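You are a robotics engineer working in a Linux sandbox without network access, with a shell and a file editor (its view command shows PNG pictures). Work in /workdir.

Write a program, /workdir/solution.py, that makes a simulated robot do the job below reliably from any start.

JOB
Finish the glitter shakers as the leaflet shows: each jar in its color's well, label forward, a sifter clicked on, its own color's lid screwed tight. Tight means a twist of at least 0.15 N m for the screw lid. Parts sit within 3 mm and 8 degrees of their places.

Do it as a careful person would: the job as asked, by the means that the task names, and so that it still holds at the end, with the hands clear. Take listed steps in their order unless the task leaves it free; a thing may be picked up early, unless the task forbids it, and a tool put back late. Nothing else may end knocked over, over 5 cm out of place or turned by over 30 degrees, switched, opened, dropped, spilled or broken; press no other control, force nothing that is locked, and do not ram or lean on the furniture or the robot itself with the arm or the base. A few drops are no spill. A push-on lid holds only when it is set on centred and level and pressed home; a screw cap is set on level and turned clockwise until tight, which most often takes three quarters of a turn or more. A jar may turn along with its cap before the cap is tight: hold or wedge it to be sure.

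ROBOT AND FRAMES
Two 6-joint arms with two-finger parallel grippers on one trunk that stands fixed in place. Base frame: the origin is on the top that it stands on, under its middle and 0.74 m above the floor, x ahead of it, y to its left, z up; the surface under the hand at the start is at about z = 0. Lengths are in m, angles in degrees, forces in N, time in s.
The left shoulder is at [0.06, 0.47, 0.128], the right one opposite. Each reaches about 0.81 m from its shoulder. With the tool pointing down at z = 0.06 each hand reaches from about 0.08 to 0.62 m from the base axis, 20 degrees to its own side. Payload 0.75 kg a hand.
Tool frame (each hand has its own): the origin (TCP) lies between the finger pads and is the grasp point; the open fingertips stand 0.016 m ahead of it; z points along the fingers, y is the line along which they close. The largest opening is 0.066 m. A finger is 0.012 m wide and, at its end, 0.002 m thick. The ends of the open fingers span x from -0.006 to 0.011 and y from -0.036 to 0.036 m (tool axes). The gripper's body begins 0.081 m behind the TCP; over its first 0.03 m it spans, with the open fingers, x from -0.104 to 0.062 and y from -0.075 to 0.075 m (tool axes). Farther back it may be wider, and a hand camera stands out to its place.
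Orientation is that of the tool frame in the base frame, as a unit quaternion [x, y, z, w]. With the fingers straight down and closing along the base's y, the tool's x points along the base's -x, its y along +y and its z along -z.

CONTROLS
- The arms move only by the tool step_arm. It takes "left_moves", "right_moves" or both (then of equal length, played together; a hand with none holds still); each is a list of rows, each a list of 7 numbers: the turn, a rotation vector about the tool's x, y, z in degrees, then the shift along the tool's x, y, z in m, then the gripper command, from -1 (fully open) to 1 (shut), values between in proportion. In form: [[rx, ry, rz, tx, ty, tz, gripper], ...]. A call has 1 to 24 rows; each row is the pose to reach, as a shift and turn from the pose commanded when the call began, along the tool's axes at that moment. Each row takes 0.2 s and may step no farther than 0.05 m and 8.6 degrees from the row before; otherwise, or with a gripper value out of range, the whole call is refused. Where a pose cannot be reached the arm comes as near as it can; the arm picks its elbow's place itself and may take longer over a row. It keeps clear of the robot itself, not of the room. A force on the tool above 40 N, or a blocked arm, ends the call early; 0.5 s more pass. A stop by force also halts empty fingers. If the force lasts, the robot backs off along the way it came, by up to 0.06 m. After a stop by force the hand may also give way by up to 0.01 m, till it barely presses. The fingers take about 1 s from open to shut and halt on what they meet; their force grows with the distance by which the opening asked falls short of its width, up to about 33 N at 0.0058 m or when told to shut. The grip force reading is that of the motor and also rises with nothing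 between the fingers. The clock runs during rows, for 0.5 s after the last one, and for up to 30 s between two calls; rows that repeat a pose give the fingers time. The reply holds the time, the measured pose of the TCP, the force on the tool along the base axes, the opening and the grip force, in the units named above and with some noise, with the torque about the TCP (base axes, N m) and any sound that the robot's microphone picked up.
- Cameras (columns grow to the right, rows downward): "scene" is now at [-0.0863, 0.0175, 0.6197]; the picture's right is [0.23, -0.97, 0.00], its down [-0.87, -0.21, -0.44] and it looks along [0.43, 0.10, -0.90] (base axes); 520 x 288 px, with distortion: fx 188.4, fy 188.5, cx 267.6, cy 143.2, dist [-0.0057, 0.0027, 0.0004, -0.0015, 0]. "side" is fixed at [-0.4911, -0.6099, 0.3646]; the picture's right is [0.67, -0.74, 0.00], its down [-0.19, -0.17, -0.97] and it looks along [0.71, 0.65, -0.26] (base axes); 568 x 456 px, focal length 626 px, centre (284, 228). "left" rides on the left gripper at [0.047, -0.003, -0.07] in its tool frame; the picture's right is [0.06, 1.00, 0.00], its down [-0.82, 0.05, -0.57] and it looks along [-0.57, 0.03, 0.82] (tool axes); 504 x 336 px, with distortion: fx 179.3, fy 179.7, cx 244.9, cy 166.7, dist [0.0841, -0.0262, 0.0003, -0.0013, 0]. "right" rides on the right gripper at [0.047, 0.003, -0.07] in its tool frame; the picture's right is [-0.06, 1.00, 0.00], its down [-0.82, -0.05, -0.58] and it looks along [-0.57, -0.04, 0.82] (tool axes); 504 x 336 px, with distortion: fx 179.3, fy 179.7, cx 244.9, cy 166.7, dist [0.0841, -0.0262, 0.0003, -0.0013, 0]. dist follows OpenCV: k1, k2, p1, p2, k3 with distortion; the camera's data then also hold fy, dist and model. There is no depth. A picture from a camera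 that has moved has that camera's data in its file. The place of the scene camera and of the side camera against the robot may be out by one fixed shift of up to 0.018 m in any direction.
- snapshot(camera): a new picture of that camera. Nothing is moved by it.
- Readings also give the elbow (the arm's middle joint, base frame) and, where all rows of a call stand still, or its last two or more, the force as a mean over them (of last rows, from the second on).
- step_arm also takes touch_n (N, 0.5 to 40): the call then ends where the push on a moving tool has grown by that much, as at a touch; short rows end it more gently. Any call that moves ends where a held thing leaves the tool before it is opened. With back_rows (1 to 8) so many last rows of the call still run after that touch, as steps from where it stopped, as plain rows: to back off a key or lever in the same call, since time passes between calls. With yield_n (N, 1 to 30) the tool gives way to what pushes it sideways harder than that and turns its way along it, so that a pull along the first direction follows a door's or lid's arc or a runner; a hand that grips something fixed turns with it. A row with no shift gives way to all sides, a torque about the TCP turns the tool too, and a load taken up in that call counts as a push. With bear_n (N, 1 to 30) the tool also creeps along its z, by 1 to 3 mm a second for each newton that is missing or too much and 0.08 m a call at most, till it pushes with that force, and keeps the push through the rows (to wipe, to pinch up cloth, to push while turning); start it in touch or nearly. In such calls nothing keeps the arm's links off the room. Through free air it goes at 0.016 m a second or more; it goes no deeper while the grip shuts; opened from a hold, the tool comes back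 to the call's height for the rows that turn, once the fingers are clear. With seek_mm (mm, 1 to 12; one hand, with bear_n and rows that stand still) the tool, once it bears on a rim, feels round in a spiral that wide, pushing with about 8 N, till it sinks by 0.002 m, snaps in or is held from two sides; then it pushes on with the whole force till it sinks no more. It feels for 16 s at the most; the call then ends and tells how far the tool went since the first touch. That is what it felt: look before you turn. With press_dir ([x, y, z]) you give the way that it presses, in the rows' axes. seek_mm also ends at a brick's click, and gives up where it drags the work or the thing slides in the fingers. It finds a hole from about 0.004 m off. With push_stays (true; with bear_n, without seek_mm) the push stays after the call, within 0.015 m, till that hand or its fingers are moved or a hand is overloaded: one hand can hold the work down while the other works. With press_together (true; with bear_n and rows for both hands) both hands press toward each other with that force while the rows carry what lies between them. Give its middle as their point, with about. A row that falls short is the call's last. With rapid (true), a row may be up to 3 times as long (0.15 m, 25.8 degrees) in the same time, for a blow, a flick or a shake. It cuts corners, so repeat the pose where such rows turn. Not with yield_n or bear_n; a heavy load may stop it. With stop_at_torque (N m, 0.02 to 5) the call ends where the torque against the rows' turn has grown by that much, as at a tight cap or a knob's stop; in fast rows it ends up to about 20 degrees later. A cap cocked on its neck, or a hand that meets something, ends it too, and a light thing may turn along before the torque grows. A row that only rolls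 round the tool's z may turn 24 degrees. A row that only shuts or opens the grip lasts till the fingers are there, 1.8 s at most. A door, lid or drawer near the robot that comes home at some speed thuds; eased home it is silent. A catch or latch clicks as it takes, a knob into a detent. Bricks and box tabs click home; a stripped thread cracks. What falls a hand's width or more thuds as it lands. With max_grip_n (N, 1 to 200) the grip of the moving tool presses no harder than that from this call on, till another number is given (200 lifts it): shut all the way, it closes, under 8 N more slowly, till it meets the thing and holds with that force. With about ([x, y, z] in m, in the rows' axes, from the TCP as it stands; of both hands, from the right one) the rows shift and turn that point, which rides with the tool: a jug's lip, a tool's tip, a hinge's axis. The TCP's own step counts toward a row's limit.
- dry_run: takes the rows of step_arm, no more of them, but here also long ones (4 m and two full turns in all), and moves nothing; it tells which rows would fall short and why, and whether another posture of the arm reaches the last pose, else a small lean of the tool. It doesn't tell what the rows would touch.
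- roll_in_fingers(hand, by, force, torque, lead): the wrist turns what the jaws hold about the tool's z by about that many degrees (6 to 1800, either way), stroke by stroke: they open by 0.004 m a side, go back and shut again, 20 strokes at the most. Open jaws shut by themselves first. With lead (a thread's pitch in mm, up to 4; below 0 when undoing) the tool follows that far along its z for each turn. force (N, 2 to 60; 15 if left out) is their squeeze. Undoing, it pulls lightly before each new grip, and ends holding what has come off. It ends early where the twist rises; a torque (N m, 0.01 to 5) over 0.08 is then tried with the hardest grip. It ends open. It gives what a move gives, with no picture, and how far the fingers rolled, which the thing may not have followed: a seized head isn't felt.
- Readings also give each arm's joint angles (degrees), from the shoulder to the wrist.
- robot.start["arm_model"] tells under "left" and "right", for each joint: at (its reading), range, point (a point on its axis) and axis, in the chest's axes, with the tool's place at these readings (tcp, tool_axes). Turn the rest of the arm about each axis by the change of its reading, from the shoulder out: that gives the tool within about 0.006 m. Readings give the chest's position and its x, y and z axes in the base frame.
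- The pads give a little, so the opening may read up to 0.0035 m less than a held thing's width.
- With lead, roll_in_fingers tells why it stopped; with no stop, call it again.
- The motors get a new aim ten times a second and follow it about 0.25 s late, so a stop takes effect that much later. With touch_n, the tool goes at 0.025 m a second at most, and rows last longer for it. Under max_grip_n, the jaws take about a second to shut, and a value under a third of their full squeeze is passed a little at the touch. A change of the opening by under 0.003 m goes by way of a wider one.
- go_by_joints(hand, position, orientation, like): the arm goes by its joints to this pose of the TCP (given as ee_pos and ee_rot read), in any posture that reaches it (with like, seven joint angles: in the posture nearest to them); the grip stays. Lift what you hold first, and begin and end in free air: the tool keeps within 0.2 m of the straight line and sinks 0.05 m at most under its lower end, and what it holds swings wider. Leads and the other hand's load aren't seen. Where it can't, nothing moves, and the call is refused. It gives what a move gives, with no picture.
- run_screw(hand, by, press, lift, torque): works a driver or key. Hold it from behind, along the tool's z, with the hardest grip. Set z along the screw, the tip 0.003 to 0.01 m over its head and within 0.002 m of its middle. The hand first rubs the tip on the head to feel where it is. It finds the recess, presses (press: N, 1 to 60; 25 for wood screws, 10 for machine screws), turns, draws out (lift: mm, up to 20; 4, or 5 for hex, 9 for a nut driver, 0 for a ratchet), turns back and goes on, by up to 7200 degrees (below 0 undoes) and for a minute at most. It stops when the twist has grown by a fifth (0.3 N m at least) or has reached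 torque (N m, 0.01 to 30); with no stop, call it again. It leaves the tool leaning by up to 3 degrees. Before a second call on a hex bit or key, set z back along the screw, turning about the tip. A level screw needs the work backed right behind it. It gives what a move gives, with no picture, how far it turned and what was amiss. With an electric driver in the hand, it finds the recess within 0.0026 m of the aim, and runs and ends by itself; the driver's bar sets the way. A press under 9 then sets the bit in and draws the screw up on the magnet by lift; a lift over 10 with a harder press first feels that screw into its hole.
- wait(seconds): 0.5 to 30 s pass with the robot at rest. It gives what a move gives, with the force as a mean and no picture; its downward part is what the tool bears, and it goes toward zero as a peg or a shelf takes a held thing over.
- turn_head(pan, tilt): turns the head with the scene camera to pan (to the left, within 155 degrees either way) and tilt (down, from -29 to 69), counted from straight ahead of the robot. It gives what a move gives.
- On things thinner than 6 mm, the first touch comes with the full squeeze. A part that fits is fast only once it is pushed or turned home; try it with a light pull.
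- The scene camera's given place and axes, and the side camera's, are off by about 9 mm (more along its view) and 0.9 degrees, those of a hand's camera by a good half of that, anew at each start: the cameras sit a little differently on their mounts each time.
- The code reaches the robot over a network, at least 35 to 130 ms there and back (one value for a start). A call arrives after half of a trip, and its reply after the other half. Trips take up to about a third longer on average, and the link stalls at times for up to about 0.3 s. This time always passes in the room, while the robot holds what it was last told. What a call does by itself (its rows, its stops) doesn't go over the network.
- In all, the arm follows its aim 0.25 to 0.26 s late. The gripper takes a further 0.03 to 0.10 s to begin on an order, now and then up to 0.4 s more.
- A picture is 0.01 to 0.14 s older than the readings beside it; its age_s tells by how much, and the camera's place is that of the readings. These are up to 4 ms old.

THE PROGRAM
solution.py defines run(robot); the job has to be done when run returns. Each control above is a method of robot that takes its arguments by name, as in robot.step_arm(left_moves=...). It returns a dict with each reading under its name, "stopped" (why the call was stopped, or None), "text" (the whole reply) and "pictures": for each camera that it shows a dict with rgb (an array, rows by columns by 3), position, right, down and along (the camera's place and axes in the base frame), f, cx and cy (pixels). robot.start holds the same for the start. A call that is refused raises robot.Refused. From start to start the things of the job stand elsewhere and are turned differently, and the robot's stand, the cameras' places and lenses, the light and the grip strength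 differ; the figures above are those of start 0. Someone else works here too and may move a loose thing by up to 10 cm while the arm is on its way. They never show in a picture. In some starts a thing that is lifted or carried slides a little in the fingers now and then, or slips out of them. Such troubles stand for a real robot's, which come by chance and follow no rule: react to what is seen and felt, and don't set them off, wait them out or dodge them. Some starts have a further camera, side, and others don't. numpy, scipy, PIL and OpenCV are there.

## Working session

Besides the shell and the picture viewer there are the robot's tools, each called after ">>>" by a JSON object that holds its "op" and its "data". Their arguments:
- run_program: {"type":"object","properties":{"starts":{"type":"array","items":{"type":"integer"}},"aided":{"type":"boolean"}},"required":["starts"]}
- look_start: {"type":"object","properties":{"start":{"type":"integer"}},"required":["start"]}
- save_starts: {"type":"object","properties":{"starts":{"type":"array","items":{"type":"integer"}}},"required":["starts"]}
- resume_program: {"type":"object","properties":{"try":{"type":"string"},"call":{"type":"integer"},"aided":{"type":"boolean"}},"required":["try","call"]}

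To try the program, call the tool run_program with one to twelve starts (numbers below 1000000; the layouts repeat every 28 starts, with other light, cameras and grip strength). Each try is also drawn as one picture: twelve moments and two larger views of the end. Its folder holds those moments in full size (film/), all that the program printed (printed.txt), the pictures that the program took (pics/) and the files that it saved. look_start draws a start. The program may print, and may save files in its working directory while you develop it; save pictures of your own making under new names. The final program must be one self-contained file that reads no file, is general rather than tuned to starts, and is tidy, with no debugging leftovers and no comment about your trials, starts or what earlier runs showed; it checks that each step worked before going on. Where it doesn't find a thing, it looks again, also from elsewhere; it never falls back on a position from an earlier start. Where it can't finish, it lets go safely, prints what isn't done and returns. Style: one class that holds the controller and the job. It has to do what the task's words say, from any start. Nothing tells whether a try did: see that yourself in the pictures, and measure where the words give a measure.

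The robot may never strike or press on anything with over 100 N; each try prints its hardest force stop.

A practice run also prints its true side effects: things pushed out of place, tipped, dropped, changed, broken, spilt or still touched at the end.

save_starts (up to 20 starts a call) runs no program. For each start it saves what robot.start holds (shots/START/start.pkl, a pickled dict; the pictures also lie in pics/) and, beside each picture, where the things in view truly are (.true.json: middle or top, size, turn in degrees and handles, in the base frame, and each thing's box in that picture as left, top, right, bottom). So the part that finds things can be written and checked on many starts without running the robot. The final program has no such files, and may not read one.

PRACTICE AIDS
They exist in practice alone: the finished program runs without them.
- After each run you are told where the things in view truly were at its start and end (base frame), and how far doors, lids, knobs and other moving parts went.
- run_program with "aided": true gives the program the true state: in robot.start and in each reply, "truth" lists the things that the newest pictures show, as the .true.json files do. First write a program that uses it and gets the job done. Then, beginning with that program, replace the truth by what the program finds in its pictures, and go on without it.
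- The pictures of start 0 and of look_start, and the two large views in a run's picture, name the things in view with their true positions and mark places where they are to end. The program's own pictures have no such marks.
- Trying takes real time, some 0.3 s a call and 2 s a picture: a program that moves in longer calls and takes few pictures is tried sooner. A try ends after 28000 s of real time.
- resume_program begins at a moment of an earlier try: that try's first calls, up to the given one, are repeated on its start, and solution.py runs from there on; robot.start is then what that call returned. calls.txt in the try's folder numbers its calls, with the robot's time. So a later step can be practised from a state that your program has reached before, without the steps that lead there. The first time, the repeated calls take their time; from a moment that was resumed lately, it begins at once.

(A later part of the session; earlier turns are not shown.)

```bash
cd /workdir; cat parts/p4_core.py
```

```text
# ---------------------------------------------------------------------------------------------


class Trouble(Exception):
    """A step didn't work out; spot tells where a new look may help."""

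    def __init__(self, reason, spot=None):
        super().__init__(reason)
        self.spot = spot


class Refusal(Trouble):
    """The robot turned a call down, and nothing moved."""


class ShakerJob:
    """The controller of the two arms and the job that they do."""

    def __init__(self, robot):
        self.robot = robot
        self.state = robot.start
        self.sounds = ""
        self.errors = np.zeros(40)
        self.marks, self.sightings, self.things, self.heaps, self.misses = [], [], [], [], []
        self.caddy = None
        self.working = None
        self.errand = None
        self.tries = Counter()
        self.searches = 0
        self.leeway = 0.0
        self.arms = {}
        for hand in HANDS:
            place, axes = self.read_pose(hand)
            camera = make_view(hand, robot.start["pictures"][hand])
            self.arms[hand] = Record(
                mount=(axes.T @ (camera.place - place), axes.T @ camera.axes), aim=None, way=np.zeros(6),
                trim=np.zeros((2, 6)), grip=-1.0, load=None, hold=None, pressed=False, balked=False,
                out=False, fingers_known=False)

    # -- What the robot reads, and the poses that follow from it -------------------------------

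    def call(self, control, **arguments):
        try:
            reply = getattr(self.robot, control)(**arguments)
        except self.robot.Refused as refusal:
            raise Refusal(f"{control} was refused: {refusal}") from refusal
        if "left_ee_pos" in reply:
            self.state = reply
            self.sounds += "".join(row for row in reply["text"].splitlines() if row.startswith("heard"))
        return reply

    def read_pose(self, hand):
        return np.array(self.state[hand + "_ee_pos"]), Rotation.from_quat(self.state[hand + "_ee_rot"]).as_matrix()

    def read_joints(self, hand):
        place, axes = self.read_pose(hand)
        return inverse(place - SHOULDER[hand], axes)

    def gap(self, hand):
        return self.state[hand + "_finger_gap"]

    def upward_force(self, hand):
        return self.state[hand + "_wrist_force"][2]

    def true_arm(self, hand, joints):
        """As forward, but in the base frame and with the arm's errors allowed for."""
        errors = self.errors[ERRORS_OF[hand]]
        place, axes, points, lines = forward(joints + joint_errors(joints, errors))
        base = SHOULDER[hand] + errors[8:11]
        return place + base, axes, points + base, lines

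    def pose(self, hand):
        return self.true_arm(hand, self.read_joints(hand))[:2]

    def load_pose(self, hand):
        (place, axes), hold = self.pose(hand), self.arms[hand].hold
        return place + axes @ hold[0], axes @ hold[1]

    def joints_for(self, hand, place, axes):
        """What the joints read when the tool truly has that pose."""
        errors = self.errors[ERRORS_OF[hand]]
        joints = inverse(place - SHOULDER[hand] - errors[8:11], axes)
        return joints - joint_errors(joints, errors)

    def camera_on(self, hand, place, axes):
        errors, mount = self.errors[ERRORS_OF[hand]], self.arms[hand].mount
        return place + apply(axes, mount[0] + errors[11:14]), axes @ rotation(errors[14:17]) @ mount[1]

    def camera_of(self, name, reading):
        """A camera's true pose, and how it shifts and turns with each of its errors."""
        if name == "scene":
            errors = self.errors[ERRORS_OF[name]]
            place, axes = reading
            return place + axes @ errors[:3], axes @ rotation(errors[3:]), np.kron(np.eye(2), axes)
        tool_place, tool, points, lines = self.true_arm(name, reading)
        place, axes = self.camera_on(name, tool_place, tool)
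        joints = np.vstack([np.cross(lines, place - points).T, lines.T])
        return place, axes, np.c_[joints, joints[:, 1:3] * levers(reading), np.eye(6)[:, :3], np.kron(np.eye(2), tool)]

    # -- The model of the table ----------------------------------------------------------------

    def add_thing(self, kind, place, yaw, tip=UPRIGHT, lean=None, half=None):
        thing = Record(kind=kind, colour=None, half=half, seat=None, home=False, label=np.zeros(4), inspected=False,
                       spoilt=[], missed=0, turned=0.0, caught=False)
        self.things.append(thing)
        self.set_place(thing, place, yaw, tip, lean=lean)
        return thing

    def set_place(self, thing, place, yaw, tip=UPRIGHT, doubt=0.02, lean=None):
        """A thing rests somewhere anew: earlier sightings of it go on serving the calibration only."""
        thing.place, thing.yaw, thing.tip, thing.lean = np.array(place, float), yaw, tip, lean
        thing.mark = len(self.marks)
        level, spin = (0.001, 2.5 * DEG) if thing.kind in KINDS else (0.0002, 0.15 * DEG)
        self.marks.append(Record(guess=np.r_[place, yaw], value=np.r_[place, yaw], frame=turn(2, -yaw) @ axes_of(thing),
                                 spin=spin, doubt=np.array([doubt, doubt, level, 10 * doubt])))

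    def loosen(self, thing, doubt):
        """A thing may have shifted on its level by about that much."""
        place = [*thing.place[:2], self.marks[thing.mark].guess[2]]
        self.set_place(thing, place, thing.yaw, thing.tip, doubt, thing.lean)

    def forget(self, part):
        self.things = [thing for thing in self.things if thing is not part]

    def of_kind(self, *kinds):
        return [thing for thing in self.things if thing.kind in kinds]

    def resting_things(self, but=()):
        left_out = [*but, *(arm.load for arm in self.arms.values())]
        return [thing for thing in self.things if not any(thing is other for other in left_out)]

    def loose_parts(self):
        return [thing for thing in self.resting_things() if thing.kind in KINDS and thing.seat is None]

    def obstacles(self, but=()):
        return [body for thing in self.resting_things(but) for body in solids_of(thing)] + self.heaps + robot_solids()

    def floor_under(self, part):
        """The point under a part's middle on its floor: table, tray, caddy or well; if it leans, its lowest corner."""
        if part.lean is not None:
            return middle_of(part) - UP * half_height(part)
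        spot = middle_of(part) * [1, 1, 0]
        under = [thing.kind for thing in self.of_kind("tray", "caddy") if distance_to([footprint(thing)], spot) < 0]
        if "caddy" in under:
            return spot + UP * (WELL_FLOOR if part.place[2] < 0.018 else CADDY[2])
        return spot + UP * (TRAY_FLOOR if under else 0)

    def seated(self, kind, index):
        return next((thing for thing in self.of_kind(kind) if thing.seat == index), None)

    def seat_of(self, kind, index):
        """Where a part's foot is when it is home in or over that well."""
        return self.caddy.place + axes_of(self.caddy) @ well_offset(index) + UP * (WELL_FLOOR + SEAT_HEIGHT[kind])

    # -- Sightings and calibration -------------------------------------------------------------

    def picture(self, name):
        if name in HANDS:
            self.come_to_rest(name)
        view = make_view(name, self.call("snapshot", camera=name)["pictures"][name])
        view.reading = view.place, view.axes
        if name in HANDS:
            view.reading, view.gap = self.read_joints(name), self.gap(name)
        view.screens = []
        for hand, arm in self.arms.items():
            view.screens += self.arm_solids(hand, self.read_joints(hand)) if hand != name else []
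            view.screens += part_solids(arm.load.kind, *self.load_pose(hand), 0.001) if arm.load else []
        self.aim_views([view])
        return view

    def aim_views(self, views):
        """Give views their cameras' poses as they are now known."""
        for view in views:
            view.place, view.axes, _ = self.camera_of(view.name, view.reading)
            if view.name in HANDS:
                view.tool = self.true_arm(view.name, view.reading)[:2]
                mask_fingers(view, view.tool, view.gap, 3 if self.arms[view.name].fingers_known else 14)

    def arm_solids(self, hand, joints):
        place, axes, points, _ = self.true_arm(hand, joints)
        return [rod(points[1], points[2], 0.045), rod(points[2], points[4], 0.04),
                solid(place + axes @ [-0.02, 0, -0.16], axes, [0.085, 0.075, 0.08]),
                solid(place + axes @ [0, 0, -0.032], axes, [0.022, 0.068, 0.05])]

    def screens(self, view, but=()):
        """What may hide a thing in that view."""
        return self.obstacles([*but, *self.of_kind("tray")]) + view.screens

    def visible_outline(self, view, thing, but=()):
        """The part of a thing's outline that this view should show, and what share of it that is."""
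        axes = axes_of(thing)
        edges = outline(thing, (view.place - thing.place) @ axes)
        points, pixels, _ = drawn(view, edges, thing.place, axes)
        seen = in_picture(view, pixels)
        if seen.any():
            seen &= ~hidden(view.place, points + UP * 0.0005, self.screens(view, [thing, *but]))
        return edges[seen], seen.mean()

    def fit(self, view, thing, reach):
        """A thing's outline fitted within reach of where it is expected, if enough of it is in view."""
        edges, share = self.visible_outline(view, thing)
        if share < (0.4 if thing.kind in KINDS else 0.12) or len(edges) < 14:
            return None
        axes = axes_of(thing)
        tilt = (0.2 if thing.kind in KINDS else 1) * DEG
        return fit_outline(view, edges, best_place(view, edges, thing.place, axes, reach), axes,
                           [0.005, 0.005, 0.0015, tilt, tilt, 6 * DEG])

    def sight(self, view, thing, reach=0.004):
        fit = self.fit(view, thing, reach)
        if fit and fit.share > 0.6:
            self.keep_sighting(view, thing.mark, fit)

    def sight_all(self, views, things, reach=0.004):
        for view in views:
            for thing in things:
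                if view.name == "scene" or sharpness(view, thing.place + UP * 0.02):
                    self.sight(view, thing, reach)
        self.adjust()
        self.aim_views(views)

    def keep_sighting(self, view, mark, fit):
        """Store a fit in its camera's frame, as rows of a least squares problem."""
        values, vectors = np.linalg.eigh(fit.weights + 1e-6 * np.eye(6))
        root = np.sqrt(np.maximum(values, 1e-6))
        rows, aims = (vectors * root).T, vectors.T @ fit.pull / root
        spin = 0.15 * DEG if mark is None else self.marks[mark].spin
        slack = np.r_[[0.0002 + 0.002 * norm(fit.place - view.place)] * 3, 0.15 * DEG, 0.15 * DEG, spin]
        soften = np.linalg.inv(np.linalg.cholesky(np.eye(6) + (rows * slack**2) @ rows.T))
        self.sightings.append(Record(
            name=view.name, reading=view.reading, mark=mark, place=(fit.place - view.place) @ view.axes,
            axes=view.axes.T @ fit.axes, rows=soften @ rows @ np.kron(np.eye(2), view.axes), aims=soften @ aims))

    def adjust(self, rounds=2):
        """Find the robot's errors and the things' places that agree best with all sightings."""
        doubt = np.concatenate([ARM_DOUBT, ARM_DOUBT, SCENE_DOUBT] + [mark.doubt for mark in self.marks])
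        for _ in range(rounds):
            off = np.concatenate([self.errors] + [mark.value - mark.guess for mark in self.marks])
            matrix, pull = np.diag(1 / doubt**2), -off / doubt**2
            cameras = {}
            for seen in self.sightings:
                if id(seen.reading) not in cameras:
                    cameras[id(seen.reading)] = self.camera_of(seen.name, seen.reading)
                columns, slopes, miss = self.sighting_terms(seen, *cameras[id(seen.reading)])
                weight = 1 / (1 + miss @ miss / 25)
                matrix[np.ix_(columns, columns)] += weight * slopes.T @ slopes
                pull[columns] -= weight * slopes.T @ miss
            step = np.linalg.solve(matrix, pull)
            self.errors += step[:40]
            for mark, change in zip(self.marks, step[40:].reshape(-1, 4)):
                mark.value += change
        for thing in self.things:
            value = self.marks[thing.mark].value
            thing.place, thing.yaw = value[:3].copy(), value[3]

    def sighting_terms(self, seen, eye, camera, effects):
        """The unknowns that a sighting bears on, its slopes against them and its present misfit."""
        columns = np.arange(40)[ERRORS_OF[seen.name]]
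        if seen.mark is None:
            place, axes = self.true_arm(seen.name, seen.reading)[:2]
            columns, effects, own = columns[11:], effects[:, 11:], np.zeros((6, 0))
        else:
            mark = self.marks[seen.mark]
            place, axes = mark.value[:3], turn(2, mark.value[3]) @ mark.frame
            columns, own = np.r_[columns, 40 + 4 * seen.mark + np.arange(4)], np.eye(6)[:, [0, 1, 2, 5]]
        slopes = np.c_[-np.vstack([effects[:3] + np.cross(effects[3:].T, place - eye).T, effects[3:]]), own]
        twist = cv2.Rodrigues(camera.T @ axes @ seen.axes.T)[0][:, 0]
        miss = seen.rows @ np.r_[(place - eye) @ camera - seen.place, twist] - seen.aims
        return columns, seen.rows @ np.kron(np.eye(2), camera.T) @ slopes, miss

    def sight_fingers(self, hand, views):
        """Tie a hand's camera to its fingertips: they stay dark while the background changes."""
        view = Record(**vars(views[-1]))
        view.smooth = np.max([other.smooth for other in views], axis=0)
        view.smooth = np.minimum(view.smooth, np.percentile(view.smooth[:100], 10))
        view.clear = np.ones_like(view.clear)
        edges = finger_outline(view.gap)
        fit = fit_outline(view, edges, *view.tool, [0.005] * 3 + [0.7 * DEG] * 3, (16, 12, 8, 5, 3, 2, 1.5, 1.5))
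        if fit.share > 0.8:
            self.keep_sighting(view, None, fit)
            self.arms[hand].fingers_known = True

    # -- Driving the arms ----------------------------------------------------------------------

    def lag(self, hand, joints, way):
        """How far a joint's aim has to lead it when it last moved that way: sag and friction."""
        shoulder, elbow = levers(joints)
        sag = np.array([0, -0.05 - 1.25 * shoulder, -0.45 * elbow, 0, 0, 0])
        friction = np.array([0.16, 0.28 + 0.65 * shoulder, 0.36, 0.12, 0.15, 0.15])
        back, forth = self.arms[hand].trim
        return (sag + friction * way) * DEG + back * (1 - way) / 2 + forth * (1 + way) / 2

    def lead(self, hand, joints, aim, wanted):
        """Where the joints will be and what to aim them at, on the way to the wanted angles."""
        arm = self.arms[hand]
        turns_back = (wanted - joints) * arm.way < 0
        moves = np.abs(wanted - joints) > np.where(turns_back, [0.05, 0.12, 0.08, 0.12, 0.12, 0.4], 0.04) * DEG
        arm.way = np.where(moves, np.sign(wanted - joints), arm.way)
        return np.where(moves, wanted, joints), np.where(moves, wanted + self.lag(hand, wanted, arm.way), aim)

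    def command(self, hand, aim, control, /, **arguments):
        """A call that leaves an arm with that aim, unless it is stopped; the load has to stay in hand."""
        arm = self.arms[hand]
        reply = self.call(control, **arguments)
        arm.aim = None if "out of reach" in reply["text"] else aim
        for halted in self.arms.values() if reply["stopped"] else ():
            halted.aim = None
        if arm.load and self.gap(hand) < GRIPPED[arm.load.kind] / 2:
            raise Trouble(f"the {arm.load.kind} slipped out of the fingers")
        if reply["stopped"] and "stop_at_torque" not in arguments:
            raise Trouble(f"the {hand} arm was stopped: {reply['stopped']}")
        return reply

    def come_to_rest(self, hand):
        """An arm creeps on after a move, which would blur what its readings and pictures tell."""
        for _ in range(6):
            before = self.read_pose(hand)[0]
            self.command(hand, self.arms[hand].aim, "wait", seconds=0.5)
            if norm(self.read_pose(hand)[0] - before) < 0.0004:
                break

    def send(self, hand, aim):
        """Give the joints a new aim nearby: directly, which is exact, or else by rows."""
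        place, axes = forward(aim)[:2]
        try:
            self.command(hand, aim, "go_by_joints", hand=hand, position=(place + SHOULDER[hand]).tolist(),
                         orientation=Rotation.from_matrix(axes).as_quat().tolist(),
                         like=self.state[hand + "_joint angles"])
        except Refusal:
            self.step_through(hand, [aim])

    def step_through(self, hand, goals):
        """Take the joints' aim through these goals, by rows no longer than they may be."""
        arm = self.arms[hand]
        aims = [self.read_joints(hand) if arm.aim is None else arm.aim]
        for goal in goals:
            (here, frame), (there, turned) = forward(aims[-1])[:2], forward(goal)[:2]
            parts = int(max(norm(there - here) / 0.047, norm(rotation_vector(frame.T @ turned)) / (8.1 * DEG))) + 1
            aims += list(np.linspace(aims[-1], goal, parts + 1)[1:])
        for first in range(0, len(aims) - 1, 24):
            if first and arm.aim is None:
                raise Trouble(f"the {hand} arm fell short on its way")
            batch = np.array(aims[first:first + 25])
            places, frames = forward(batch)[:2]
            rows = np.c_[rotation_vector(frames[0].T @ frames) / DEG, (places - places[0]) @ frames[0],
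                         np.full(len(batch), arm.grip)]
            self.command(hand, batch[-1], "step_arm", **{hand + "_moves": rows[1:].tolist()})

    def relax(self, hand):
        """Aim an arm at where it is, so that it neither presses nor creeps."""
        joints = self.read_joints(hand)
        self.arms[hand].way = np.zeros(6)
        self.send(hand, joints + self.lag(hand, joints, 0))

    def reach(self, hand, place, axes, free=True):
        """A short, exact move. In free air, the joints' lag is learnt from it."""
        arm = self.arms[hand]
        if arm.aim is None:
            self.relax(hand)
        start = self.read_joints(hand)
        wanted, aim = self.lead(hand, start, arm.aim, self.joints_for(hand, place, axes))
        self.send(hand, aim)
        if free:
            self.come_to_rest(hand)
        miss = wanted - self.read_joints(hand)
        if free and np.abs(miss).max() < 1.2 * DEG:
            arm.trim += 0.7 * miss * (wanted != start) * (arm.way == np.array([[-1], [1]]))
            arm.trim = np.clip(arm.trim, -0.6 * DEG, 0.6 * DEG)

    def settle(self, hand, place, axes, point=np.zeros(3), within=0.0006):
        """Nudge the tool until a point that rides with it is that close to its goal; height counts for less."""
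        for _ in range(5):
            here, frame = self.pose(hand)
            if norm((place + axes @ point - here - frame @ point) * [1, 1, 0.4]) < within:
                break
            self.reach(hand, place, axes)

    def drive(self, hand, places, axes):
        """Take the tool through these poses, about one a row."""
        arm = self.arms[hand]
        if arm.aim is None:
            self.relax(hand)
        joints, aims = self.read_joints(hand), [arm.aim]
        for wanted in self.joints_for(hand, places, axes):
            joints, aim = self.lead(hand, joints, aims[-1], wanted)
            aims.append(aim)
        self.step_through(hand, aims[1:])

    def route(self, hand, start, goal, step):
        """Poses from one to another: round the shoulder, or joint by joint where that would pass a joint's end."""
        places, axes = swing(start, goal, SHOULDER[hand], step)
        if self.within_reach(hand, places, axes).all() or not self.within_reach(hand, *goal):
            return places, axes
        first, last = self.joints_for(hand, *start), self.joints_for(hand, *goal)
        count = max(len(places), int(np.abs(last - first).max() / (7 * DEG)))
        return self.true_arm(hand, np.linspace(first, last, count + 1)[1:])[:2]

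    def glide(self, hand, place, axes, step=0.035):
        self.drive(hand, *self.route(hand, self.pose(hand), (place, axes), step))

    def rise(self, hand, height):
        """Lift the hand straight up, as far as it reaches."""
        place, axes = self.pose(hand)
        self.glide(hand, *self.raised(hand, place, axes, place[2] + height), 0.015)

    def set_gap(self, hand, gap):
        arm = self.arms[hand]
        arm.grip = float(np.clip(1 - 2 * gap / OPEN, -1, 1))
        self.command(hand, arm.aim, "step_arm", **{hand + "_moves": [[0.0] * 6 + [arm.grip]]})
```

```bash
cd /workdir; cat parts/p6_plan.py parts/p7_look.py
```

```text
    # -- Planning ------------------------------------------------------------------------------

    def within_reach(self, hand, places, axes):
        joints = self.joints_for(hand, places, axes)
        return ((joints > JOINT_LOW) & (joints < JOINT_HIGH)).all(-1)

    def clearance(self, hand, places, axes, gap, but=(), load=None):
        """The room left round the hand, its forearm and a load (kind, hold) at each pose; -1 if out of reach."""
        balls = own = hand_balls(gap)
        if load:
            carried, (place, frame) = part_balls(load[0]), load[1]
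            balls = np.vstack([balls, np.c_[carried[:, :3] @ frame.T + place, carried[:, 3]]])
        solids = self.obstacles(but)
        if all(arm.out for arm in self.arms.values()):
            solids += self.arm_solids(OTHER[hand], self.read_joints(OTHER[hand]))
        points = places[..., None, :] + balls[:, :3] @ transposed(axes)
        room = (distance_to(near(solids, points, 0.07), points) - balls[:, 3]).min(-1)
        bulk = balls[:, 2] < -0.04
        room = np.minimum(room, (points[..., bulk, 2] - balls[bulk, 3]).min(-1))
        place, tool, joints, _ = forward(self.joints_for(hand, places, axes))
        points = place[..., None, :] + own[:, :3] @ transposed(tool)
        guard = near([cylinder(-SHOULDER[hand] * UP, *BASE_GUARD)], points, 0.08)
        apart = distance_to(guard, points) - own[:, 3] - np.minimum(own[:, 3] / 2, 0.009)
        room = np.minimum(room, apart.min(-1) + self.leeway)
        forearm = SHOULDER[hand] + np.linspace([0.1, 0.9], [0.6, 0.4], 6) @ joints[..., [2, 4], :]
        room = np.minimum(room, distance_to(robot_solids()[:2], forearm).min(-1) - 0.055)
        return np.where(self.within_reach(hand, places, axes), np.minimum(room, 0.025), -1)

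    def column(self, hand, places, axes, rises, gap, but, load=None):
        """The least room on the way straight up from each of these poses."""
        ways = places[..., None, :] + np.array(rises)[:, None] * UP
        return self.clearance(hand, ways, np.repeat(axes[..., None, :, :], len(rises), -3), gap, but, load).min(-1)

    def comfort(self, hand, places, axes):
        """A small bonus for poses with the wrist near its middle and the arm neither folded nor stretched."""
        joints = self.joints_for(hand, places, axes)
        radius = norm((places - SHOULDER[hand])[..., :2])
        return (-0.001 * ((joints[..., [3, 5]] / np.pi) ** 2) @ [8, 1]
                - 0.02 * np.maximum(np.abs(radius - 0.36) - 0.14, 0))

    def raised(self, hand, place, axes, height, radius=1.0):
        """That pose, at least that high, and drawn in to a radius round the shoulder and into reach."""
        out = (place - SHOULDER[hand]) * [1, 1, 0]
        radii = np.maximum(min(norm(out), radius), 0.2 if height > place[2] + 0.08 else 0) - np.arange(70) * 0.004
        places = SHOULDER[hand] * [1, 1, 0] + out / norm(out) * radii[:, None] + UP * max(place[2], height)
        return places[np.argmax(self.within_reach(hand, places, axes))], axes

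    def find_way(self, hand, start, goal):
        """Of a few ways over the things, the lowest that leaves room; by how much it falls short; its least room."""
        arm, best = self.arms[hand], None
        for radius in (1.0, 0.42, 0.3):
            for height in (0, 0.07, 0.1, 0.13, 0.16, 0.2, 0.24, 0.3):
                stops = [start, self.raised(hand, *start, height), self.raised(hand, *start, height, radius),
                         self.raised(hand, *goal, height, radius), self.raised(hand, *goal, height), goal]
                legs = [self.route(hand, a, b, 0.012) for a, b in zip(stops, stops[1:])]
                places, axes = (np.vstack([start[k][None]] + [leg[k] for leg in legs]) for k in (0, 1))
                room = self.clearance(hand, places, axes, self.gap(hand), load=arm.load and (arm.load.kind, arm.hold))
                if arm.load:
                    middles = places + apply(axes, arm.hold[0] + arm.hold[1][:, 2] * HEIGHT[arm.load.kind] / 2)
                    room = np.minimum(room, middles[:, 2] - max(HEIGHT[arm.load.kind], WIDTH[arm.load.kind]) / 2 + 0.01)
                steps = norm(np.diff(places[:, :2], axis=0)) + 0.05 * norm(np.diff(axes[..., 0], axis=0))
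                swept = np.cumsum(np.r_[0, steps])
                needed = np.minimum(room[0] + 0.25 * swept, room[-1] + 0.25 * (swept[-1] - swept))
                lack = (np.minimum(needed - 0.002, 0.022) - room).max()
                if best is None or lack < best[1]:
                    best = stops, lack, room.min()
                if lack <= 0:
                    return best
        return best

    def cross(self, hand, place, axes):
        """Take the tool to a pose by a way that keeps it and its load clear of everything."""
        stops, lack, room = self.find_way(hand, self.pose(hand), (place, axes))
        if lack > 0.003 and room < 0.004:
            raise Trouble(f"the {hand} hand finds no clear way")
        places, frames = [], []
        for a, b in zip(stops, stops[1:]):
            if norm(a[0] - b[0]) + norm(a[1] - b[1]).max() > 1e-4:
                leg = self.route(hand, a, b, 0.035)
                places += [*leg[0], b[0]]
                frames += [*leg[1], b[1]]
        if places:
            self.drive(hand, np.array(places[:-1]), np.array(frames[:-1]))

    def use(self, hand):
        """Make a hand, or none, the working one; the other swings out to its own side."""
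        for other, arm in self.arms.items():
            if other != hand and arm.out:
                self.cross(other, *station(other, *PARKED, 0.25))
            arm.out = arm.out and other == hand
        self.working = hand
        if hand:
            self.arms[hand].out = True

    def travel(self, hand, place, axes):
        self.use(hand)
        self.cross(hand, place, axes)

    def grip_pose(self, grip, part):
        return tool_for(grip.hold, part.place, turn(2, grip.turn) @ axes_of(part))

    def grip_room(self, hand, part, places, axes, gap):
        """The room that the fingers have on their way down to a part and while they shut."""
        return np.minimum(self.column(hand, places, axes, [0, 0.01, 0.025, HOVER[part.kind]], gap, [part]),
                          self.clearance(hand, places, axes, WIDTH[part.kind], [part]))

    def grips(self, hand, part, pitches):
        """The ways in which a hand can take a part, best first. Pitches count from the part's own axis."""
        count = 1 if part.tip == ON_SIDE else 4 if part.kind == "jar" else 24
        turns, found = np.arange(count) * 2 * np.pi / count, []
        spots = [(height, GRIP_DEPTH[part.kind]) for height in GRIP_HEIGHTS[part.kind]]
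        spots += LYING_JAR_GRIPS if part.kind == "jar" and part.tip else []
        for pitch, (rank, (height, depth)) in product(pitches, enumerate(spots)):
            tool = downward(np.pi if part.tip and pitch < 0 else 0, pitch * DEG)
            level = height + 0.005 * abs(tool[0, 2])
            hold = hold_for(part.kind, tool, HEIGHT[part.kind] - level if part.tip == UPSIDE_DOWN else level, depth)
            places, axes = tool_for(hold, part.place, turn(2, turns) @ axes_of(part))
            if not self.within_reach(hand, places, axes).any():
                continue
            merit = self.comfort(hand, places, axes) - 0.0001 * abs(pitch) - 0.007 * min(rank, 1)
            for spoilt in part.spoilt:
                alike = (axes[:, :, 1] @ spoilt.closing) ** 8 * (1 if spoilt.height == height else 0.3)
                merit -= 0.008 * alike + 0.002 * (spoilt.hand == hand)
            for spare in (0.018, 0.008):
                room = self.grip_room(hand, part, places, axes, WIDTH[part.kind] + spare)
                found += [Record(hand=hand, hold=hold, height=height, turn=turns[k], gap=WIDTH[part.kind] + spare,
                                 closing=axes[k, :, 1], room=room[k],
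                                 merit=merit[k] + min(room[k], 0.008) + 0.3 * spare)
                          for k in np.flatnonzero(room > 0.0005)]
        return sorted(found, key=lambda grip: -grip.merit)

    def fitting(self, hand, part, hold, index, yaws):
        """The best of these yaws for a part so held to be put home at that well, and its merit (below 0 if none)."""
        places, axes = tool_for(hold, self.seat_of(part.kind, index), upright(yaws))
        stack = [part] + [thing for thing in self.things if thing.seat == index]
        rim = WELL_DEPTH if part.kind == "jar" else HEIGHT[part.kind] * 0.85
        room = self.column(hand, places, axes, [0, rim, rim + 0.008], WIDTH[part.kind] + 0.009, stack)
        strays = [body for other in self.loose_parts() if other is not part for body in solids_of(other)]
        if distance_to(strays, self.seat_of("jar", index) + UP * 0.045) < 0.024:
            return yaws[0], -1
        ease = sum(self.within_reach(hand, places + shift, axes) for shift in (apply(axes, PEEK[part.kind]), UP * 0.05))
        merit = 0.01 + 0.005 * ease + np.minimum(room, 0.012) + self.comfort(hand, places, axes)
        merit = np.where(room > 0.001, merit, -1)
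        return yaws[merit.argmax()], merit.max()

    def home_yaws(self, part, turn=0.0):
        """The yaws at which a part, its frame turned by that much, may be put home."""
        if part.kind != "jar":
            return np.arange(24) * np.pi / 12
        return np.array([self.caddy.yaw - (self.label_turn(part) or 0) + turn])

    def direct_grip(self, part, index):
        """The best grip with which one hand can both take a part and put it home, if there is one."""
        best = None
        for hand in HANDS:
            for grip in self.grips(hand, part, [0])[:8 if part.kind == "jar" else 1]:
                merit = self.fitting(hand, part, grip.hold, index, self.home_yaws(part, grip.turn))[1]
                grip.merit += merit
                if merit > 0 and (best is None or grip.merit > best.merit):
                    best = grip
        return best

    def stopover(self, hand, part, hold, index):
        """The part as it could be set down on a free spot for a better grip, if possible a quarter more upright."""
        tip = part.tip - 1 if part.tip and (upright(0, part.tip - 1) @ hold[1][2])[2] < -0.5 else part.tip
        plain = hold_for(part.kind, downward(0), GRIP_HEIGHTS[part.kind][0])
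        yaws = self.caddy.yaw + np.arange(24) * np.pi / 12
        takers = [taker for taker in HANDS if self.fitting(taker, part, plain, index, yaws[::6])[1] > 0]
        spots = level_grid([0.06, -0.45], [0.5, 0.45], 0.015).reshape(-1, 3)
        free = distance_to(self.obstacles([part]) + [footprint(tray) for tray in self.of_kind("tray")],
                           spots + UP * 0.005)
        strain = {name: np.maximum(np.abs(norm((spots - SHOULDER[name])[:, :2]) - 0.37) - 0.12, 0) for name in HANDS}
        merit = np.minimum(free, 0.1 if tip else 0.07) - 0.05 * norm(spots - part.place) - 0.5 * strain[hand]
        if part.tip == UPRIGHT and takers:
            merit -= 0.5 * np.min([strain[taker] for taker in takers], axis=0)
        for spot in spots[np.argsort(-np.where(free > 0.035, merit, -9))[:60]]:
            frames = upright(yaws, tip)
            middle = spot + UP * (WIDTH if tip == ON_SIDE else HEIGHT)[part.kind] / 2
            feet = middle - frames[..., 2] * HEIGHT[part.kind] / 2
            places, axes = tool_for(hold, feet, frames)
            room = self.column(hand, places, axes, [0, 0.02, 0.05], WIDTH[part.kind] + 0.012, [part], (part.kind, hold))
            for best in np.argsort(-np.minimum(room, 0.015) - self.comfort(hand, places, axes))[:8 if tip else 1]:
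                stood = Record(**{**vars(part), "place": feet[best], "yaw": yaws[best], "tip": tip, "lean": None,
                                  "spoilt": []})
                if room[best] > 0.003 and (part.tip and not tip or self.onward_grip(part, stood, index)):
                    return stood
        return None

    def onward_grip(self, part, stood, index):
        """A grip that takes a part on once it rests elsewhere: home if it stands, else more upright."""
        things, self.things = self.things, [stood if thing is part else thing for thing in self.things]
        if stood.tip == UPRIGHT:
            grip = self.direct_grip(stood, index)
        else:
            grip = next((grip for hand in HANDS for grip in self.grips(hand, stood, PITCHES[stood.tip][0])
                         if grip.room > 0.004), None)
        self.things = things
        return grip

    def drag_for(self, part):
        """A hand, its pose with the shut fingertips on top of a part, and a short shift toward the most room."""
        balls, shifts = part_balls(part.kind), 0.035 * heading(np.arange(16) * np.pi / 8)
        points = balls[:, :3] @ axes_of(part).T + part.place
        room = (distance_to(self.obstacles([part]), points + shifts[:, None]) - balls[:, 3]).min(-1)
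        shift = shifts[np.argmax(np.minimum(room, 0.04) - 0.1 * norm(part.place + shifts - [0.25, 0, 0]))]
        top = middle_of(part) + UP * half_height(part)
        axes = downward(*np.array(list(product(np.arange(24) * np.pi / 12, np.array([0, 20, -20]) * DEG))).T)
        places, options = top - axes @ [0.004, 0, TIP], []
        for hand in HANDS:
            room = np.min([self.column(hand, places + way, axes, [0, 0.04], 0, [part]) for way in (0, shift)], axis=0)
            merit = np.minimum(room, 0.01) + self.comfort(hand, places, axes) - 0.02 * axes[:, 2, 2]
            options += [(merit[k], hand, places[k], axes[k], shift) for k in np.flatnonzero(room > 0)]
        return max(options, key=lambda option: option[0])[1:] if options else None

    def rim_under(self, part):
        """The tray on whose rim a part sits and the way across that rim, if it sits on one."""
        for tray in self.of_kind("tray"):
            for number, rim in enumerate(solids_of(tray)):
                if distance_to([rim], part.place) < WIDTH[part.kind] / 2 - 0.002:
                    return tray, axes_of(tray)[:, number // 2]
        return None

    def props(self, hand, tray, part):
        """Poses in which a hand can hold a tray down, each with its leverage against a pull on that part."""
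        half, frame = np.array(tray.half), axes_of(tray)
        at, spots = (part.place - tray.place) @ frame, level_grid(0.015 - half, half - 0.015, 0.01).reshape(-1, 3)
        leverage = np.min([(half - side * spots[:, :2]) / np.maximum(half - side * at[:2], 0.01)
                           for side in (-1, 1)], (0, 2))
        spots, found = tray.place + spots @ frame.T + UP * TRAY_FLOOR, []
        for pitch, roll in product((0, 20, 35, 45, 55), (0, 90, -90)):
            axes = downward(bearing(spots - SHOULDER[hand]), pitch * DEG) @ turn(2, roll * DEG)
            ways = (spots - axes @ GRIP_POINT["sifter"])[:, None] - axes[:, None, :, 2] * [[0], [0.03], [0.07]]
            room = self.clearance(hand, ways, np.repeat(axes[:, None], 3, 1), 0).min(1)
            found += [Record(way=ways[k], axes=axes[k], leverage=leverage[k])
                      for k in np.flatnonzero((room > 0.004) & (leverage > 0.3))]
        return sorted(found, key=lambda prop: -prop.leverage)

    def propped_grip(self, part):
        """The best grip across the rim that a part sticks on, with room for the other hand to hold the tray down."""
        (tray, across), options, shut = self.rim_under(part), [], hand_balls(0)
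        for hand in HANDS:
            props = self.props(OTHER[hand], tray, part)
            balls = np.array([prop.way[:, None] + shut[:, :3] @ prop.axes.T for prop in props])
            balls = balls.reshape(-1, 3, len(shut), 3)
            grips = [grip for grip in self.grips(hand, part, PITCHES[UPRIGHT][0]) if abs(grip.closing @ across) > 0.85]
            for grip in grips[:25]:
                arm = self.arm_solids(hand, self.joints_for(hand, *self.grip_pose(grip, part)))
                for k in np.flatnonzero((distance_to(arm, balls) - shut[:, 3]).min((1, 2)) > 0.004)[:1]:
                    grip.prop = props[k]
                    grip.merit += 0.01 * props[k].leverage + 0.02 * abs(grip.closing @ across)
                    options.append(grip)
        return max(options, key=lambda grip: grip.merit, default=None)

    def stopover_grip(self, part, index):
        """The best grip with which a part can be taken to a stopover, if there is one."""
        for pitches in PITCHES[part.tip]:
            grips = [grip for hand in HANDS for grip in self.grips(hand, part, pitches)[:4]]
            for grip in sorted(grips, key=lambda grip: -grip.merit):
                if self.stopover(grip.hand, part, grip.hold, index):
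                    return grip
        return None

    # -- Looking closely, and looking again ----------------------------------------------------

    def locate(self, view, thing, reach):
        """Fix anew where a thing is, from a close view; False if that doesn't show it within reach."""
        fit = self.fit(view, thing, reach)
        if not fit or fit.merit < (0.5 if thing.kind == "jar" or thing.tip == ON_SIDE else 0.58):
            return False
        doubt = 0.0015 + norm((fit.place - thing.place)[:2])
        self.keep_sighting(view, thing.mark, fit)
        self.adjust()
        self.loosen(thing, doubt)
        self.keep_sighting(view, thing.mark, fit)
        self.adjust()
        self.aim_views([view])
        return True

    def distrust(self, thing):
        """Ask for clearer proof from now on that such a thing is at this place."""
        thing.missed += 1
        self.misses.append((thing.kind, thing.tip, thing.place))

    def miss(self, thing):
        """A thing isn't where it should be. A part that keeps missing from its seat is searched for elsewhere."""
        self.distrust(thing)
        if thing.seat is not None and thing.missed > 2:
            self.forget(thing)
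        raise Trouble(f"the {thing.kind} isn't where it was", thing.place)

    def is_wrong_way_up(self, view, part):
        """Whether a close view belies which end of a sifter or lid is up: the open one shows its wall's inner edge."""
        if part.kind == "jar" or part.tip == ON_SIDE:
            return False
        top = middle_of(part) + UP * HEIGHT[part.kind] / 2
        hollow = agreement(view, ring(RADIUS[part.kind] - 0.0026, 0), top, np.eye(3), 0)
        return hollow > 0.38 if part.tip == UPRIGHT else hollow < 0.2

    def see_load(self, view):
        """Measure how the carried part lies in the fingers, along which it may have slid."""
        arm, (place, axes) = self.arms[view.name], view.tool
        local = Record(**{**vars(view), "place": (view.place - place) @ axes, "axes": axes.T @ view.axes})
        kind, (foot, frame) = arm.load.kind, arm.hold
        edges = silhouette(kind, (local.place - foot) @ frame)
        depths = np.arange(-4, min(1000 * HEIGHT[kind], 28))
        slides = np.array(list(product(np.arange(-4, 5), np.arange(-2, 3) * 0.7, depths))) / 1000
        foot = foot + slides[np.argmax(agreement(local, edges, foot + slides, frame, 1.0) - norm(slides * [25, 25, 5]))]
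        edges = silhouette(kind, (local.place - foot) @ frame)
        edges = edges[in_picture(local, drawn(local, edges, foot, frame)[1])]
        if len(edges) > 14:
            fit = fit_outline(local, edges, foot, frame, [0.0015, 0.0005, 0.003, 1e-4, 1e-4, 1e-4])
            if fit.share > 0.45:
                arm.hold = fit.place, frame

    def sticks(self, hand, part):
        """Whether a hollow part that sat on a tray's rim has stayed down or has brought the tray up with it."""
        if part.kind == "jar" or not self.rim_under(part):
            return False
        tray, view = self.rim_under(part)[0], self.picture(hand)
        edges = self.visible_outline(view, tray)[0]
        edges = edges[norm(edges[:, :3] - (part.place - tray.place) @ axes_of(tray)) < 0.12]
        lifts = np.linspace(0, self.load_pose(hand)[0][2] - part.place[2], 12)
        if lifts[-1] < 0.007 or not len(edges):
            return lifts[-1] < 0.007
        fits = agreement(view, edges, tray.place + np.outer(lifts, UP), axes_of(tray), 1)
        return fits[:2].max() < fits.max() - 0.1

    def look_for_label(self, jar):
        """Look at a jar's sides until it is clear which one bears the label."""
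        jar.inspected = True
        yaws = jar.yaw + np.pi / 2 + np.tile(np.arange(12) * np.pi / 6, 2)
        places = jar.place + UP * 0.135 - heading(yaws) * np.repeat([0.1, 0.05], 12)[:, None]
        poses = [(hand, place, axes) for hand in HANDS for place, axes in zip(places, downward(yaws))
                 if self.clearance(hand, place, axes, self.gap(hand)) > 0.015]
        outward = heading(jar.yaw + np.arange(-1, 3) * np.pi / 2)
        patches = jar.place + outward * JAR_HALF + UP * np.array([0.0175, 0.05])[:, None, None]

        def gain(pose):
            eye = self.camera_on(*pose)[0]
            facing = ((eye - patches[1]) * outward).sum(1) / norm(eye - patches[1])
            seen = ~hidden(eye, patches, self.obstacles([jar, *self.of_kind("tray")])).any(0)
            doubtful = jar.label > jar.label.max() - 0.36
            return np.clip(facing - 0.2, 0, 0.2) @ (seen & doubtful) - 0.05 * norm(pose[1] - self.pose(pose[0])[0])

        for _ in range(4):
            poses.sort(key=gain)
            if self.label_turn(jar) is not None or not poses or gain(poses[-1]) < 0:
                break
            hand, *pose = poses.pop()
            view = self.view_from(hand, pose)
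            if not self.locate(view, jar, 0.012):
                self.miss(jar)
            self.read_label(view, jar)

    def look_round(self, spot):
        """Look at the table round a spot from several sides and bring the model up to date."""
        hand = min(HANDS, key=lambda hand: (not self.arms[hand].load, norm(spot - SHOULDER[hand])))
        arm, out = self.arms[hand], spot - SHOULDER[hand]
        inward, radius = -SIDE[hand] * bearing(out) / DEG, norm(out[:2])
        poses = [station(hand, inward + aside, np.clip(radius + farther, 0.2, 0.44), wrist, 0.19)
                 for aside, farther, wrist in ((0, 0.05, 160), (-8, 0, 90), (0, -0.05, 0), (8, 0, -90))]
        views = [self.view_from(hand, pose) for pose in poses
                 if self.clearance(hand, *pose, OPEN, load=arm.load and (arm.load.kind, arm.hold)) > 0.01]
        self.take_stock(views, np.clip(spot[:2] + np.array([[-0.2], [0.2]]), *TABLE))

    def search(self):
        """Look the whole table over again, from other places each time."""
        self.searches += 1
        height, aside = ((0.24, -20), (0.18, -10), (0.15, 6))[self.searches % 3]
        views = [self.overview(aside)]
        for hand in HANDS:
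            views += self.sweep(hand, height, aside)
        self.take_stock(views, TABLE)

    def take_stock(self, views, region):
        """Check the model against new views: what has moved is found again, what has gone is forgotten."""
        if not views:
            return
        for thing in self.of_kind("caddy", "tray"):
            self.check_furniture([view for view, _ in self.best_views(views, [thing])[:2]], thing)
        for part in self.loose_parts():
            trial = self.examine(views, part, [part])
            if trial.merit > 1:
                part.missed = 0
                yaw = part.yaw + wrap(trial.yaw - part.yaw, np.pi / 2)
                self.set_place(part, trial.place, yaw, part.tip, 0.005, part.lean)
            elif part.missed or trial.seen > 0.5 and trial.merit < 0.9:
                self.forget(part)
        self.sight_all(views, self.loose_parts())
        self.find_parts(views, region, fallen=True)

    def check_furniture(self, views, thing):
        """Find the caddy or a tray again; what sits in the caddy goes with it."""
        views = [view for view in views if self.visible_outline(view, thing)[1] > 0.15]
        if not any(self.locate(view, thing, 0.01) for view in views):
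            for fit in filter(None, (self.fit_afar(view, thing, 0.12, np.arange(-40, 41, 2)) for view in views)):
                self.set_place(thing, fit.place * [1, 1, 0], bearing(fit.axes[:, 0]), doubt=0.005)
        if thing is self.caddy:
            for part in [part for kind in KINDS for part in self.of_kind(kind) if part.seat is not None]:
                self.set_place(part, self.seat_of(part.kind, part.seat), self.home_yaws(part)[0], doubt=0.002)
```

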